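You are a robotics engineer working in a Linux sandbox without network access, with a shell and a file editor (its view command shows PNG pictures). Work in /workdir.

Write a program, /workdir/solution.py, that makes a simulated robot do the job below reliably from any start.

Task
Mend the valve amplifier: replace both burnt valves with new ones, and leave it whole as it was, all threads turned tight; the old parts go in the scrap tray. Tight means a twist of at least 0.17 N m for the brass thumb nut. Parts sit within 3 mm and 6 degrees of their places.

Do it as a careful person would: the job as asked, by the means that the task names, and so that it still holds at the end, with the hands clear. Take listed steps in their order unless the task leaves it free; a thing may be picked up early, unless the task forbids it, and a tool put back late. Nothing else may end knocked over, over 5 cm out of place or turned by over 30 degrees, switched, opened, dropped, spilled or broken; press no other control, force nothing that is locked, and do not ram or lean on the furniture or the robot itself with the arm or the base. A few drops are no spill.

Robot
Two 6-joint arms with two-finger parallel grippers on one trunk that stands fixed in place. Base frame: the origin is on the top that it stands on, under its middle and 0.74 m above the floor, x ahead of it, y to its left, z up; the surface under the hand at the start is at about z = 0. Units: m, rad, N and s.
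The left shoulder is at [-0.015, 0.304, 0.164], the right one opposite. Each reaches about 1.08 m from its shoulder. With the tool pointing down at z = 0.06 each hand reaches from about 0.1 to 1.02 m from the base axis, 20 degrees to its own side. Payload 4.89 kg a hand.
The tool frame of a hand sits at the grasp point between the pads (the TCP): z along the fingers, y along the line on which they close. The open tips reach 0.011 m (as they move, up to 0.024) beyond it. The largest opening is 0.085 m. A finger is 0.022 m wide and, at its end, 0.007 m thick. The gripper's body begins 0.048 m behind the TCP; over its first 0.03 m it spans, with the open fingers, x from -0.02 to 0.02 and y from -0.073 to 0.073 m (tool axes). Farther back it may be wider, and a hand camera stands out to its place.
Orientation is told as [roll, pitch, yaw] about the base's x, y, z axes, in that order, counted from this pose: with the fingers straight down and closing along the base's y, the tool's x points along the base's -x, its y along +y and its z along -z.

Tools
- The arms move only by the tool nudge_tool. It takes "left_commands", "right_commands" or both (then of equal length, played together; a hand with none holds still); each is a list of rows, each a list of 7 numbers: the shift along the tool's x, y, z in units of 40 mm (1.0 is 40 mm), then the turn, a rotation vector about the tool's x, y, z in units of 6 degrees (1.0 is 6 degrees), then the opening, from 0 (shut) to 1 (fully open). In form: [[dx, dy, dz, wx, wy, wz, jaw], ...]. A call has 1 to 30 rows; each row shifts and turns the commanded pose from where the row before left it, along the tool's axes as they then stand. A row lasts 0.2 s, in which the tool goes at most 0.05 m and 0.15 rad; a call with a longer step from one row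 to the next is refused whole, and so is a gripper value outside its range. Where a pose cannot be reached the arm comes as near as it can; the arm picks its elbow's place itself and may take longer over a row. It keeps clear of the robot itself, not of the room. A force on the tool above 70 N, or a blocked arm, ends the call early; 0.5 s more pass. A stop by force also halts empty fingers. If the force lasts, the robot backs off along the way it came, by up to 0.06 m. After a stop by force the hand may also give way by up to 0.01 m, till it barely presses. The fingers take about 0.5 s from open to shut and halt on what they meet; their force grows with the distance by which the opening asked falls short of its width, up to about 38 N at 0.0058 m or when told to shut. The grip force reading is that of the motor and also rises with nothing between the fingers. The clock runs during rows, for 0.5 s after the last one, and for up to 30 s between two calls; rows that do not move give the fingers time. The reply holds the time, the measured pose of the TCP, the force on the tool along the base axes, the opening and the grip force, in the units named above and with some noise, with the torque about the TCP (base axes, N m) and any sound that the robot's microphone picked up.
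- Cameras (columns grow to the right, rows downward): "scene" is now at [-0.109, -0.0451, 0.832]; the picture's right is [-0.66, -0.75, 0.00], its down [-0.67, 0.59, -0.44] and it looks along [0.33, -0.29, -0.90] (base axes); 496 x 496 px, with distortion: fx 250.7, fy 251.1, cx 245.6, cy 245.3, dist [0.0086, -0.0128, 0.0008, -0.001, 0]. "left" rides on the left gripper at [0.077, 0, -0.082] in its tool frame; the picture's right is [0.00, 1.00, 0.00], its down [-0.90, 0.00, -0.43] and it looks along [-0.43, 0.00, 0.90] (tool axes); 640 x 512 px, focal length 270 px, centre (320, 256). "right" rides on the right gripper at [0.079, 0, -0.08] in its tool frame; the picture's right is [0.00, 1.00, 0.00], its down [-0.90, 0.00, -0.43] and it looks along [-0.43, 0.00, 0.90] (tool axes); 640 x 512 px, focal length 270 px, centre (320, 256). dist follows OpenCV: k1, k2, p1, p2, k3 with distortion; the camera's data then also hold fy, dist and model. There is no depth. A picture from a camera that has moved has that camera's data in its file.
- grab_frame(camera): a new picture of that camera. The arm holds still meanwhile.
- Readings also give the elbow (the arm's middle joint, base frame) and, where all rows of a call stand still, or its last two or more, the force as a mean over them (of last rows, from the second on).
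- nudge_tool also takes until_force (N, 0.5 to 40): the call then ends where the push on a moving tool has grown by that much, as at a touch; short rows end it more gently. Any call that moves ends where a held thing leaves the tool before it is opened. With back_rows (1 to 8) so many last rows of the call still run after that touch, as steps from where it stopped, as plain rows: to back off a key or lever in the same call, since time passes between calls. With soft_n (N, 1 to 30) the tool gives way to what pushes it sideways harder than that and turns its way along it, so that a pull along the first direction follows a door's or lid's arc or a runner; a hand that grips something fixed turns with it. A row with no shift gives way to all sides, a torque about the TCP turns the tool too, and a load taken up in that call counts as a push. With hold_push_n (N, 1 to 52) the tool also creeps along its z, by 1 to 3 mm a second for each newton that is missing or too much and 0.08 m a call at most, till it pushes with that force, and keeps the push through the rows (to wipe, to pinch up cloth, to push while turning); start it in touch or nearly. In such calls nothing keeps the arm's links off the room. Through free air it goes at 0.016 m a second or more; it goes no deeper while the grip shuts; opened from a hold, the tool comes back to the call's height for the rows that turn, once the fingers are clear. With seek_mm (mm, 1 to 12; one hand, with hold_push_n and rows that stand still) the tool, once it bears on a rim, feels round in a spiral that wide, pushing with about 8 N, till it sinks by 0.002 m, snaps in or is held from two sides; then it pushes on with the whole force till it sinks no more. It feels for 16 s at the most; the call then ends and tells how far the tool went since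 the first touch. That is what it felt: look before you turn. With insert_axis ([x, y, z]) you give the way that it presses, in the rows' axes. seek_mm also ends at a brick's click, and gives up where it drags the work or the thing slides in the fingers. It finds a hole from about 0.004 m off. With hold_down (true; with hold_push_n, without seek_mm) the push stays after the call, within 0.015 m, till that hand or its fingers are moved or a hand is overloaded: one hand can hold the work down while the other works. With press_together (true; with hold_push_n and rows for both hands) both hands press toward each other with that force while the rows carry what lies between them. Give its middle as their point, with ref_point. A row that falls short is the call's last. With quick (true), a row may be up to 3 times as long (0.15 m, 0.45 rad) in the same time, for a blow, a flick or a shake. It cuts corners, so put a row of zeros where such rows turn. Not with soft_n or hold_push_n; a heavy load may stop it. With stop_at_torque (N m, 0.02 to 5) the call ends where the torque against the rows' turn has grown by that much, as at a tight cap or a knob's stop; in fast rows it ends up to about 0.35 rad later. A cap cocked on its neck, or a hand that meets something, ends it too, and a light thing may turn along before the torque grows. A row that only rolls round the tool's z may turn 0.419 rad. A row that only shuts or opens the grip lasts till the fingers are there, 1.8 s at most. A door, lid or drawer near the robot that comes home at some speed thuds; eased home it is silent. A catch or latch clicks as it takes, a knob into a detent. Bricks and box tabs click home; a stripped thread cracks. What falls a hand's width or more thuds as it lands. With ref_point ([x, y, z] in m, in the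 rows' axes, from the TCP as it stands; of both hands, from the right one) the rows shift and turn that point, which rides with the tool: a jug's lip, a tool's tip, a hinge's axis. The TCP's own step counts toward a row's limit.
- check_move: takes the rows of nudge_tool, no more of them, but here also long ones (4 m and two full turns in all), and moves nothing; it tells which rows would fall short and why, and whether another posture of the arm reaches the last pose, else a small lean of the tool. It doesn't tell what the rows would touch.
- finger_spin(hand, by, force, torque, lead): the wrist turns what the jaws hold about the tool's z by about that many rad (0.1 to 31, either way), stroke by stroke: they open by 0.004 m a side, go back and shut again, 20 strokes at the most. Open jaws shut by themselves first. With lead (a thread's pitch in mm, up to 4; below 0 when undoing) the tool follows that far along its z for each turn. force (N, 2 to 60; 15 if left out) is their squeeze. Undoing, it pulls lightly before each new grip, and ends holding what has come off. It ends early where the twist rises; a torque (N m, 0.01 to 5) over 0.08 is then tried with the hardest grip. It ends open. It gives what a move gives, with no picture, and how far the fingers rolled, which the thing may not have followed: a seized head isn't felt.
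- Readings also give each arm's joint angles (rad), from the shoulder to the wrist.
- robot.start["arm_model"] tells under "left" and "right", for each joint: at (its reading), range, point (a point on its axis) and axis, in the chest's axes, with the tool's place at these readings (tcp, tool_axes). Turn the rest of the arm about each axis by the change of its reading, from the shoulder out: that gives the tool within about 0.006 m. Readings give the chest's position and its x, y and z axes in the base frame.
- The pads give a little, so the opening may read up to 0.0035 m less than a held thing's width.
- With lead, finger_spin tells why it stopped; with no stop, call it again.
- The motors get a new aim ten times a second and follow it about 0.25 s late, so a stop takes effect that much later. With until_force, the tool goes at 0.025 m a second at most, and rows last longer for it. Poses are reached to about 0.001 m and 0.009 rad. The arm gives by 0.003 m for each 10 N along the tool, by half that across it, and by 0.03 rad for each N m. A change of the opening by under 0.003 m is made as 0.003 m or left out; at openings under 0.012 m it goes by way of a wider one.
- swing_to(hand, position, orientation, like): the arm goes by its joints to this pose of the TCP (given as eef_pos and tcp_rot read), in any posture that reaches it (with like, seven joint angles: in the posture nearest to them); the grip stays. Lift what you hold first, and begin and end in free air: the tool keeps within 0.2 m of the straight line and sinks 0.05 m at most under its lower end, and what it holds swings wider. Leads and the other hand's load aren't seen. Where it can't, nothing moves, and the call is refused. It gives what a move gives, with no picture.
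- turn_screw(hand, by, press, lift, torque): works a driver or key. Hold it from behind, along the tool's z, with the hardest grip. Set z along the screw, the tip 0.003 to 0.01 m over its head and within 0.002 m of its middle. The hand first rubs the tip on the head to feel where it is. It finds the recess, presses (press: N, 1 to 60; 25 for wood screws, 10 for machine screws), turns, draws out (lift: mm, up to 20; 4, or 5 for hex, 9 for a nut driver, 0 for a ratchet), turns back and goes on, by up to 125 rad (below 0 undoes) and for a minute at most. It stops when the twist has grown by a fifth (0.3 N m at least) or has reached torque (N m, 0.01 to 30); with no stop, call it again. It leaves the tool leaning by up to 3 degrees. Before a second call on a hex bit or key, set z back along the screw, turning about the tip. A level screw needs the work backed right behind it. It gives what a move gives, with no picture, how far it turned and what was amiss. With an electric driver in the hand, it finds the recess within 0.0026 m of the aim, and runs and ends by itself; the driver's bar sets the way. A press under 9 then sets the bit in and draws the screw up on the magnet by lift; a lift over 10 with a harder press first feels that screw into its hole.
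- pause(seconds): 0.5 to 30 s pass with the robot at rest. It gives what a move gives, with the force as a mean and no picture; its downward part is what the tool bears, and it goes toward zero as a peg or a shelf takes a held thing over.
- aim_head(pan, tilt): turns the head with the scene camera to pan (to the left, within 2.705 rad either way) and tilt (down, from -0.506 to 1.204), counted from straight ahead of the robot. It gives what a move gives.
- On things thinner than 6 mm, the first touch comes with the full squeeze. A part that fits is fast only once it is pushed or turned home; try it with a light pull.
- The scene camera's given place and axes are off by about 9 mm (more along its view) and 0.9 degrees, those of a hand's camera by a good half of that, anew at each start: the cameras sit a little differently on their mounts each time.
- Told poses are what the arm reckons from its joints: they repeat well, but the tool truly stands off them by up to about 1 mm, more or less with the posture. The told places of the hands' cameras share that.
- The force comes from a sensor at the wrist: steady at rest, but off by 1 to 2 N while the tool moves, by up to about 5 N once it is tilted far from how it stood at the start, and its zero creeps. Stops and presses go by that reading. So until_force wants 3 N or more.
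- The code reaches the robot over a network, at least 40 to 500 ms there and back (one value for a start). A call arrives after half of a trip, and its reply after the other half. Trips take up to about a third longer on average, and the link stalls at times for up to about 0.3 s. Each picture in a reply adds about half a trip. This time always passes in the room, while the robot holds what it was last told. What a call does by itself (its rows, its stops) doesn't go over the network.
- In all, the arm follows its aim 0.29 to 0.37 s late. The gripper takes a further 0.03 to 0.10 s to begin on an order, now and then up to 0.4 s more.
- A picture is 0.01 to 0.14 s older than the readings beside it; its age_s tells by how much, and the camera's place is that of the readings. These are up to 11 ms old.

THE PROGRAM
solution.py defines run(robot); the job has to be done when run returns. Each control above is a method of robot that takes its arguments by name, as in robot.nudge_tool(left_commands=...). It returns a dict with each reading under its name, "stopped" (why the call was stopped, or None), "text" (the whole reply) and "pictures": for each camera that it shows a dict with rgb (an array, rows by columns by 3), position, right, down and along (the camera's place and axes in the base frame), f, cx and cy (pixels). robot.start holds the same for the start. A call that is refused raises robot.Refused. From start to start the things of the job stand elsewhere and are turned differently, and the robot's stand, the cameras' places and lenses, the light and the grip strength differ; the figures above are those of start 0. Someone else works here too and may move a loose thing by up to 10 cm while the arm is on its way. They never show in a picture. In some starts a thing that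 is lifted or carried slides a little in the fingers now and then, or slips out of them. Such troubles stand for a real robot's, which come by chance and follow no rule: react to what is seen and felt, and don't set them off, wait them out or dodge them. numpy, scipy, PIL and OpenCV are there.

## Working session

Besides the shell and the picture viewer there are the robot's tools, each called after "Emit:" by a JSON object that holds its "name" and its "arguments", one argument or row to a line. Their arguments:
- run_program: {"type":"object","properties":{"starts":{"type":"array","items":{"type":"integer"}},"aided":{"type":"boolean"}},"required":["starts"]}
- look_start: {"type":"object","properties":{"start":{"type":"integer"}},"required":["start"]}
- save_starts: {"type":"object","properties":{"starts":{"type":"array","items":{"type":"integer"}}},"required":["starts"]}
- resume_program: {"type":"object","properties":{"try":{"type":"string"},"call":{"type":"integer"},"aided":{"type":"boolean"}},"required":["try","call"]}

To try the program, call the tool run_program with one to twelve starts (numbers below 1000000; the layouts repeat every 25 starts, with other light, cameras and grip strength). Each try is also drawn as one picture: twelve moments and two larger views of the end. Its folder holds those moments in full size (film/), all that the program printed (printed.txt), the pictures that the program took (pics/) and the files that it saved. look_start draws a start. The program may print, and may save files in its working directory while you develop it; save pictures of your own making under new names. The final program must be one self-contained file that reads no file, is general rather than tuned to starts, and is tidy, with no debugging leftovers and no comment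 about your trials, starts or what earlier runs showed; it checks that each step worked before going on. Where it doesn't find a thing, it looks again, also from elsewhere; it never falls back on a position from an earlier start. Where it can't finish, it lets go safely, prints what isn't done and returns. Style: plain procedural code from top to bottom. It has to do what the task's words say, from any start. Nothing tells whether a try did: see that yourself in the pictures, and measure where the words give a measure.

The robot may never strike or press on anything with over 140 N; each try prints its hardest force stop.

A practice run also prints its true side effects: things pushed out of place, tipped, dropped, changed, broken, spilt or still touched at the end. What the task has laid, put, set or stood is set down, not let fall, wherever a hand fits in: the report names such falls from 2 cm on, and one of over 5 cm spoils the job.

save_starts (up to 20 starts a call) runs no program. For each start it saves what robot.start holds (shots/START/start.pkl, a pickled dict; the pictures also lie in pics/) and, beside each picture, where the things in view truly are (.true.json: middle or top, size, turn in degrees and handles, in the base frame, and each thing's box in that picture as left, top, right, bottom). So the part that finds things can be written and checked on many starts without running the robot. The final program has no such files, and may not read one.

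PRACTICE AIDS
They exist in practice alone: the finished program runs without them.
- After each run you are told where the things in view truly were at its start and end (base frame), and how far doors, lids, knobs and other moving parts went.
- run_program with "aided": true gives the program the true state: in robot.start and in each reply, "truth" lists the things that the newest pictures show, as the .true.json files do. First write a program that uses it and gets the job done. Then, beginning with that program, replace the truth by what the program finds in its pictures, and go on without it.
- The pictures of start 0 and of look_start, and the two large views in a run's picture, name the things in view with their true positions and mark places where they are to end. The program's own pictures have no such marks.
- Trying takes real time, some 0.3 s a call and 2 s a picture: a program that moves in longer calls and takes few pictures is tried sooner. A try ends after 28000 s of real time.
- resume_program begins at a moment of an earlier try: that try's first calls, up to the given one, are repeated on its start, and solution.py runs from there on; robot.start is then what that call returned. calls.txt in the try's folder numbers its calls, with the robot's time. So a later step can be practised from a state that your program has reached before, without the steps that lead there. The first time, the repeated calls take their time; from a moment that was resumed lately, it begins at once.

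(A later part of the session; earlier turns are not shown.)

View /workdir/tmp/a.png

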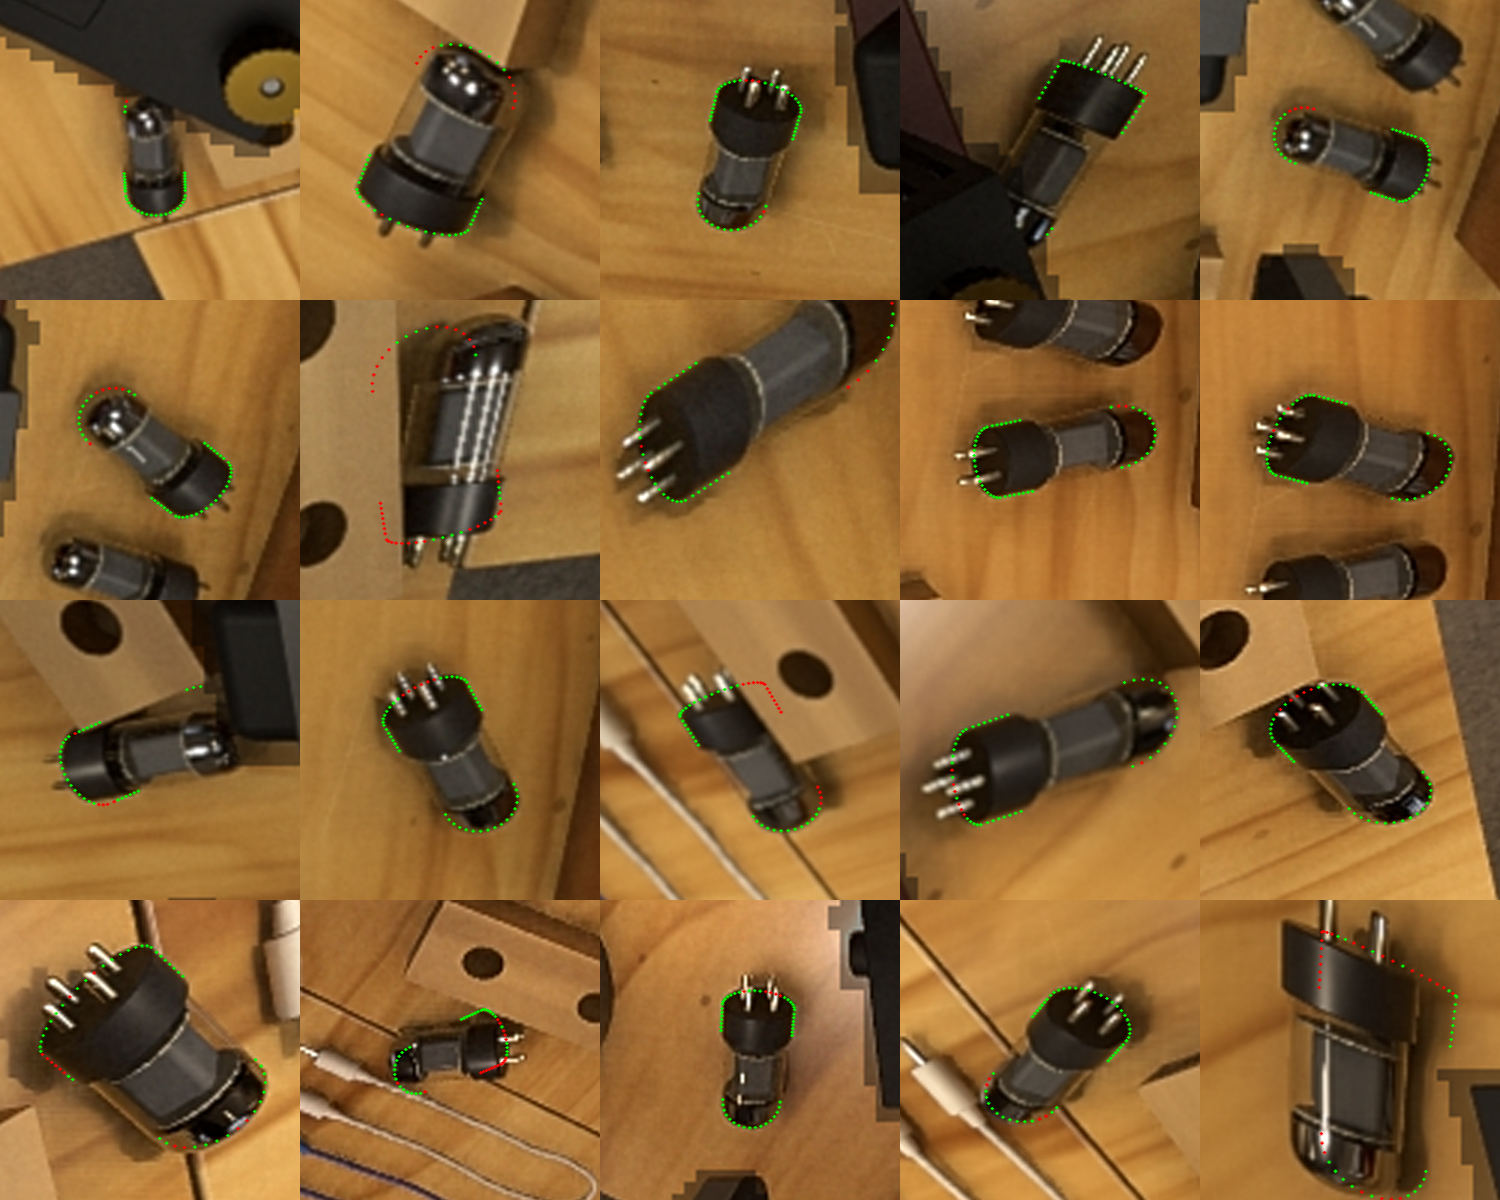

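```bash
cd /workdir; cat src/a_head.py src/b_arm.py src/c_move.py
```

```text
"""Mend the valve amplifier: open it, swap the two burnt valves for new ones and close it again.

The right arm does the job and the left one is folded away. Places are 4 x 4 frames in the base
frame. Things are found by colour, then measured by fitting their edges in the hand camera's
pictures. Every move through the air is checked against a model of the arm and the bench.
"""
import cv2
import numpy as np
from scipy.spatial.transform import Rotation

UP = np.array([0.0, 0.0, 1.0])
STATE = {}          # the robot, its last reply, the commanded pose, the camera's correction
THINGS = {}         # name -> (frame, boxes): what the arm has to keep clear of
KINDS = {}          # name -> what that thing looks like
MOUNTED = {}        # name -> frame on the amplifier, for the parts that sit on it


class Trouble(Exception):
    """A step did not work out."""


# ---------------------------------------------------------------- frames

def frame(position=(0, 0, 0), turn=(0, 0, 0)):
    """A frame from a position and a rotation vector or matrix."""
    result = np.eye(4)
    turn = np.asarray(turn, float)
    result[:3, :3] = turn if turn.ndim == 2 else cv2.Rodrigues(turn)[0]
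    result[:3, 3] = position
    return result


def flat(x, y, z=0.0, yaw=0.0):
    return frame((x, y, z), (0, 0, yaw))


def shifted(place, by):
    return frame(by) @ place


def inverse(place):
    return frame(-place[:3, :3].T @ place[:3, 3], place[:3, :3].T)


def apply(place, points):
    return np.asarray(points, float) @ place[:3, :3].T + place[:3, 3]


def turn_of(place):
    return Rotation.from_matrix(place[:3, :3]).as_rotvec()


def yaw_of(place):
    return np.arctan2(place[1, 0], place[0, 0])


def apart(a, b):
    """Distance and angle between two frames."""
    cosine = (np.sum(a[:3, :3] * b[:3, :3]) - 1) / 2
    return np.linalg.norm(a[:3, 3] - b[:3, 3]), np.arccos(np.clip(cosine, -1, 1))


def between(a, b, share):
    turn = frame(turn=turn_of(inverse(a) @ b) * share)
    return frame(a[:3, 3] + (b[:3, 3] - a[:3, 3]) * share, (a @ turn)[:3, :3])


def wrapped(angle, period=2 * np.pi):
    return (angle + period / 2) % period - period / 2


def box(x0, x1, y0, y1, z0, z1):
    return np.array([[x0, y0, z0], [x1, y1, z1]], float)


def corners(bounds):
    return np.array([[x, y, z] for x in bounds[:, 0] for y in bounds[:, 1] for z in bounds[:, 2]])


DOWN = frame(turn=(0, np.pi, 0))        # fingers straight down, closing along y


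def from_above(x, y, z, yaw=0.0, lean=0.0):
    """A tool frame whose camera looks toward yaw; with lean > 0 the fingers point that way too."""
    return flat(x, y, z, yaw) @ DOWN @ frame(turn=(0, -lean, 0))


# ---------------------------------------------------------------- the arm's geometry

JOINT_LOW = np.array([-2.9, -1.6, 0.15, -1.1, 0.3, -2.98])
JOINT_HIGH = np.array([2.9, 1.9, 2.8, 4.7, 2.84, 2.98])
FOOT = np.array([0.06, -0.42])          # the right arm's first axis
SHOULDER_SWEEP = 0.222                  # how far its shoulder swings out, at the height of the cage
CAMERA_MOUNT = frame((0.077, 0, -0.0814), (0, -np.radians(25.5), 0)) @ frame(turn=(0, 0, np.pi / 2))


def skeleton(joints, side=1):
    """The tool frames, and the points and axes of the links, for rows of joint angles."""
    q = np.atleast_2d(joints)[:, :, None]
    heading, zero = side * q[:, 0], 0 * q[:, 0]
    ahead = np.hstack([np.cos(heading), np.sin(heading), zero])
    aside = side * np.hstack([-np.sin(heading), np.cos(heading), zero])
    bend = q[:, 1] + q[:, 2]
    pitch = bend - q[:, 3]
    base = zero + [FOOT[0], side * FOOT[1], 0.164]
    elbow = base + 0.425 * (np.sin(q[:, 1]) * ahead + np.cos(q[:, 1]) * UP)
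    wrist = elbow + 0.392 * (np.sin(bend) * ahead + np.cos(bend) * UP)
    onward = np.cos(pitch) * ahead - np.sin(pitch) * UP
    centre = wrist + 0.134 * aside + 0.1 * onward
    z = aside * np.cos(q[:, 4]) - (np.sin(pitch) * ahead + np.cos(pitch) * UP) * np.sin(q[:, 4])
    x = -onward * np.cos(q[:, 5]) - side * np.cross(z, onward) * np.sin(q[:, 5])
    tools = np.tile(np.eye(4), (len(q), 1, 1))
    tools[:, :3] = np.stack([x, np.cross(z, x), z, centre + 0.242 * z], axis=2)
    return tools, base, elbow, wrist, centre, aside, onward


def joints_for(tool):
    """The right arm's joint angles for a tool frame, or None where it is out of reach."""
    x, z = tool[:3, 0], tool[:3, 2]
    centre = tool[:3, 3] - 0.242 * z - [*FOOT, 0.164]
    radius = np.hypot(centre[0], centre[1])
    if radius < 0.15:
        return None
    heading = np.arctan2(centre[1], centre[0]) - np.arcsin(0.134 / radius)
    ahead = np.array([np.cos(heading), np.sin(heading), 0])
    pitch = np.arctan2(-z @ ahead, -z[2])
    onward = np.cos(pitch) * ahead - np.sin(pitch) * UP
    out, high = (centre - 0.1 * onward) @ ahead, centre[2] - 0.1 * onward[2]
    cosine = (out ** 2 + high ** 2 - 0.425 ** 2 - 0.392 ** 2) / (2 * 0.425 * 0.392)
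    if abs(cosine) > 1:
        return None
    elbow = np.arccos(cosine)
    shoulder = np.arctan2(out, high) - np.arctan2(0.392 * np.sin(elbow), 0.425 + 0.392 * cosine)
    swing = np.arccos(np.clip(z[1] * ahead[0] - z[0] * ahead[1], -1, 1))
    roll = np.arctan2(-np.cross(z, onward) @ x, -onward @ x)
    joints = np.array([heading, shoulder, elbow, shoulder + elbow - pitch, swing, roll])
    return joints if np.all(joints > JOINT_LOW) and np.all(joints < JOINT_HIGH) else None


def tip_reach(gap):
    """How far the finger tips stand beyond the TCP."""
    return np.sqrt(0.0572 ** 2 - (gap / 2 - 0.005) ** 2) - 0.0335


def finger_parts(gap):
    """One finger as straight pieces: (y, z) at both ends, half width along x, half thickness."""
    y, tip = gap / 2, tip_reach(gap)
    knuckle = (y + 0.0255, tip - 0.051)
    crank = (0.055 + gap / 12, -0.063 - gap * 0.28)
    return [((y + 0.004, tip - 0.004), (y + 0.004, tip - 0.036), 0.011, 0.004),
            ((y + 0.007, tip - 0.026), (y + 0.012, tip - 0.045), 0.013, 0.007),
            ((y + 0.012, tip - 0.042), knuckle, 0.014, 0.007),
            (knuckle, crank, 0.014, 0.008),
            ((y + 0.008, tip - 0.046), (0.013, -0.077), 0.02, 0.007)]


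def hand_balls(gap):
    """The gripper and its camera as balls (x, y, z, radius) in the tool frame."""
    balls = [(0, 0, z, 0.043) for z in (-0.135, -0.115, -0.095)]
    balls += [(0, y, -0.07, 0.023) for y in (-0.02, 0, 0.02)]
    balls += [(x, y, z, 0.022) for x, z in ((0.05, -0.115), (0.083, -0.095)) for y in (-0.012, 0.012)]
    for start, end, width, radius in finger_parts(gap):
        for y, z in np.linspace(start, end, 5):
            balls += [(x, side * y, z, radius) for x in (radius - width, 0, width - radius) for side in (-1, 1)]
    return np.array(balls)


def balls_of(boxes):
    """Fill boxes with balls."""
    balls = []
    for low, high in boxes:
        radius = min(np.min(high - low) / 2, 0.014)
        axes = [np.linspace(a + radius, b - radius, int(np.ceil((b - a - 2 * radius) / 0.016)) + 1)
                for a, b in zip(low, high)]
        balls += [(x, y, z, radius) for x in axes[0] for y in axes[1] for z in axes[2]]
    return np.array(balls)


def arm_balls(joints):
    """The tool frames, and the links as balls: centres, radii and the number of their link."""
    tools, base, elbow, wrist, centre, aside, onward = skeleton(joints)
    z = tools[:, :3, 2]
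    ahead = np.cross(aside, UP)
    links = [(base - 0.13 * UP, base + 0.02 * UP, 0.066, 4),
             (base + 0.05 * aside, base + 0.145 * aside, 0.075, 5),
             (base + 0.138 * aside, elbow + 0.138 * aside, 0.062, 14),
             (elbow + 0.02 * aside, elbow + 0.155 * aside, 0.07, 4),
             (elbow + 0.007 * aside, wrist + 0.007 * aside, 0.047, 13),
             (wrist - 0.025 * aside, wrist + 0.134 * aside, 0.05, 6),
             (centre - 0.125 * onward, centre, 0.05, 5),
             (centre - 0.025 * z, centre + 0.085 * z, 0.047, 5)]
    rim = base + 0.186 * aside
    links += [(rim + 0.046 * spoke, rim - 0.046 * spoke, 0.03, 2)
              for spoke in (ahead, UP, 0.707 * (ahead + UP), 0.707 * (ahead - UP))]
    centres = np.concatenate([np.linspace(a, b, count, axis=1) for a, b, _, count in links], axis=1)
    counts = [link[3] for link in links]
    numbers = [*range(8), 1, 1, 1, 1]
    return tools, centres, np.repeat([link[2] for link in links], counts), np.repeat(numbers, counts)


def box_distance(points, place, boxes):
    """Distance from each point to the nearest of a thing's boxes (below 0 inside)."""
    local = apply(inverse(place), points)
    nearest = np.inf
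    for low, high in boxes:
        out = np.maximum(low - local, local - high)
        nearest = np.minimum(nearest, np.linalg.norm(np.maximum(out, 0), axis=-1) + np.minimum(out.max(-1), 0))
    return nearest


def room_distance(points, skip=()):
    """Distance from each point to the known things and to the odds and ends on the bench."""
    nearest = np.hypot(clutter_distance(points), np.maximum(points[..., 2] - CLUTTER_HEIGHT, 0))
    for name, (place, boxes) in THINGS.items():
        if name not in skip:
            nearest = np.minimum(nearest, box_distance(points, place, boxes))
    return nearest


def clearance(joints, gap, load=None, skip=(), low=False):
    """The least room that arm, hand and load have, for each row of joint angles.

    The hand and its load may touch the things named in skip; with low, also the bench.
    """
    tools, arm, radii, link = arm_balls(joints)
    hand = hand_balls(gap) if load is None else np.vstack([hand_balls(gap), load])
    held = hand[:, :3] @ tools[:, :3, :3].transpose(0, 2, 1) + tools[:, None, :3, 3]
    room = [room_distance(arm[:, link > 0]) - radii[link > 0], room_distance(held, skip) - hand[:, 3],
            arm[:, link > 1, 2] - radii[link > 1] - 0.01]
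    bulky = slice(0, 10) if low else slice(None)
    room.append(held[:, bulky, 2] - hand[bulky, 3])
    every = np.r_[0:10, 10:len(hand):5]
    for mine, my_radii, others in ((held[:, every], hand[every, 3], (link < 3) | (link == 4)),
                                   (arm[:, link > 4], radii[link > 4], link < 3)):
        spans = np.linalg.norm(mine[:, :, None] - arm[:, None, others], axis=3) - radii[others]
        room.append(spans.min(2) - my_radii)
    return np.min([part.min(1) for part in room], axis=0)


def joint_steps(a, b, step=0.035):
    weights = np.array([1, 1, 1, 0.5, 0.5, 0.3])
    return np.linspace(a, b, int(np.max(np.abs(b - a) * weights) / step) + 2)


def find_path(start, goal, gap, load=None):
    """Joint waypoints from start to goal that keep clear of everything, or None."""
    ends = clearance(np.array([start, goal]), gap, load)

    def free(a, b):
        steps = joint_steps(a, b)
        wanted = np.full(len(steps), 0.015)
        for end, room in zip((start, goal), ends):
            wanted = np.minimum(wanted, room - 0.002 + 0.02 * np.abs(steps - end).max(1))
        return all(np.all(clearance(steps[part], gap, load) >= wanted[part])
                   for part in (slice(None, None, 6), slice(None)))

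    def raised(joints, height):
        tool = skeleton(joints)[0][0]
        return joints_for(shifted(tool, UP * max(height - tool[2, 3], 0)))

    if free(start, goal):
        return [start, goal]
    for height in (0.14, 0.2, 0.26, 0.32, 0.38, 0.44):
        path = [start, raised(start, height), raised(goal, height), goal]
        if all(q is not None for q in path) and all(free(a, b) for a, b in zip(path, path[1:])):
            return path
    random = np.random.default_rng(0)
    trees = [[[start]], [[goal]]]
    for count in range(240):
        grown, other = trees[count % 2], trees[1 - count % 2]
        near = (start, goal)[random.integers(2)]
        level = random.uniform() < 0.7 and max(abs(q[4] - np.pi / 2) for q in (start, goal)) < 0.05
        via = near + random.normal(size=6) * [0.4, 0.35, 0.4, 0.4, 0.3, 0.9]
        if level:
            via[3:5] = via[1] + via[2] - (near[1] + near[2] - near[3]), near[4]
        via = np.clip(via, JOINT_LOW, JOINT_HIGH)
        if skeleton(via)[0][0, 2, 2] > -0.45 or clearance(via, gap, load)[0] < 0.015:
            continue
        stems = [min(tree, key=lambda path: np.abs(path[-1] - via).sum()) for tree in (grown, other)]
        if free(stems[0][-1], via):
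            grown.append(stems[0] + [via])
            if free(via, stems[1][-1]):
                path = grown[-1] + stems[1][::-1]
                return path[::-1] if count % 2 else path
    return None


# ---------------------------------------------------------------- moving

def measured(hand="right"):
    reply = STATE["reply"]
    turn = Rotation.from_euler("xyz", reply[hand + "_tcp_rot"]).as_matrix()
    return frame(reply[hand + "_eef_pos"], turn) @ DOWN


def reading(name):
    return np.array(STATE["reply"]["right_" + name])


def rows_through(start, poses, gap):
    rows = []
    for pose in poses:
        step = inverse(start) @ pose
        rows.append([*(step[:3, 3] / 0.04), *(turn_of(step) / np.radians(6)), gap / 0.085])
        start = pose
    return np.array(rows).tolist()


def play(poses, gap=None, **options):
    """Take the right hand through these frames; returns why it stopped early, or None."""
    if gap is not None:
        STATE["gap"] = gap
    for first in range(0, len(poses), 30):
        part = poses[first:first + 30]
        reply = STATE["robot"].nudge_tool(right_commands=rows_through(STATE["tool"], part, STATE["gap"]), **options)
        STATE["reply"] = reply
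        if reply["stopped"] or "hold_push_n" in options or "soft_n" in options:
            STATE["tool"] = measured()
            return reply["stopped"]
        pressed = np.linalg.norm(reading("contact_force")) > 4
        STATE["tool"] = between(part[-1], measured(), 0 if pressed else 0.5)
    return None


def line_to(goal, step=0.03, start=None):
    start = STATE["tool"] if start is None else start
    distance, angle = apart(start, goal)
    count = int(max(distance / step, angle / 0.12)) + 1
    return [between(start, goal, (i + 1) / count) for i in range(count)]


def slide(goal, step=0.03, gap=None, **options):
    """Move in a straight line."""
    return play(line_to(goal, step), gap, **options)


def rise(height, step=0.03):
    return slide(shifted(STATE["tool"], UP * height), step)


def set_jaws(gap):
    play([STATE["tool"]], gap)
    return float(reading("finger_gap"))


def frames_along(path, side=1):
    """Tool frames along joint waypoints, spaced to fit into rows."""
    fine = skeleton(np.vstack([joint_steps(a, b, 0.005) for a, b in zip(path, path[1:])]), side)[0]
    poses = [fine[0]]
    for pose in fine[1:-1]:
        distance, angle = apart(poses[-1], pose)
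        if distance > 0.03 or angle > 0.11:
            poses.append(pose)
    return poses[1:] + [fine[-1]]


def load_balls():
    return None if STATE["held"] is None else STATE["held"]["balls"]


def travel(goal, gap=None):
    """Go to a tool frame through free air. False, with nothing moved, where there is no way."""
    joints = joints_for(goal)
    gap = STATE["gap"] if gap is None else gap
    width = max(gap, float(reading("finger_gap")))
    if joints is None or clearance(joints, width, load_balls())[0] < 0.002:
        return False
    start = joints_for(STATE["tool"])
    start = np.delete(reading("joint angles"), 2) if start is None else start
    path = find_path(start, joints, width, load_balls())
    if path is None:
        return False
    stopped = play(frames_along(path), gap)
    if stopped or apart(measured(), goal)[0] > 0.012:
        raise Trouble(f"a move through the air fell short ({stopped})")
    return True


def fold_left_arm():
    """Stand the left arm upright over its own foot, where it is out of the way."""
    start = np.delete(STATE["reply"]["left_joint angles"], 2)
    upright = np.array([start[0], 0.0, 0.45, 0.45, np.pi / 2, start[5]])
    poses = frames_along([start, upright], -1)
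    for first in range(0, len(poses), 30):
        rows = rows_through(measured("left"), poses[first:first + 30], 0.085)
        STATE["reply"] = STATE["robot"].nudge_tool(left_commands=rows)
        if STATE["reply"]["stopped"]:
            raise Trouble("the left arm could not be folded away")
    x, y, z = measured("left")[:3, 3]
    THINGS["robot"] = (np.eye(4), [box(-0.2, 0.15, 0.19, 0.8, 0, 1.1), box(-0.2, 0.045, -0.06, 0.06, 0, 1.0),
                                   box(x - 0.12, x + 0.09, y - 0.09, 0.8, z - 0.03, 1.1)])
```

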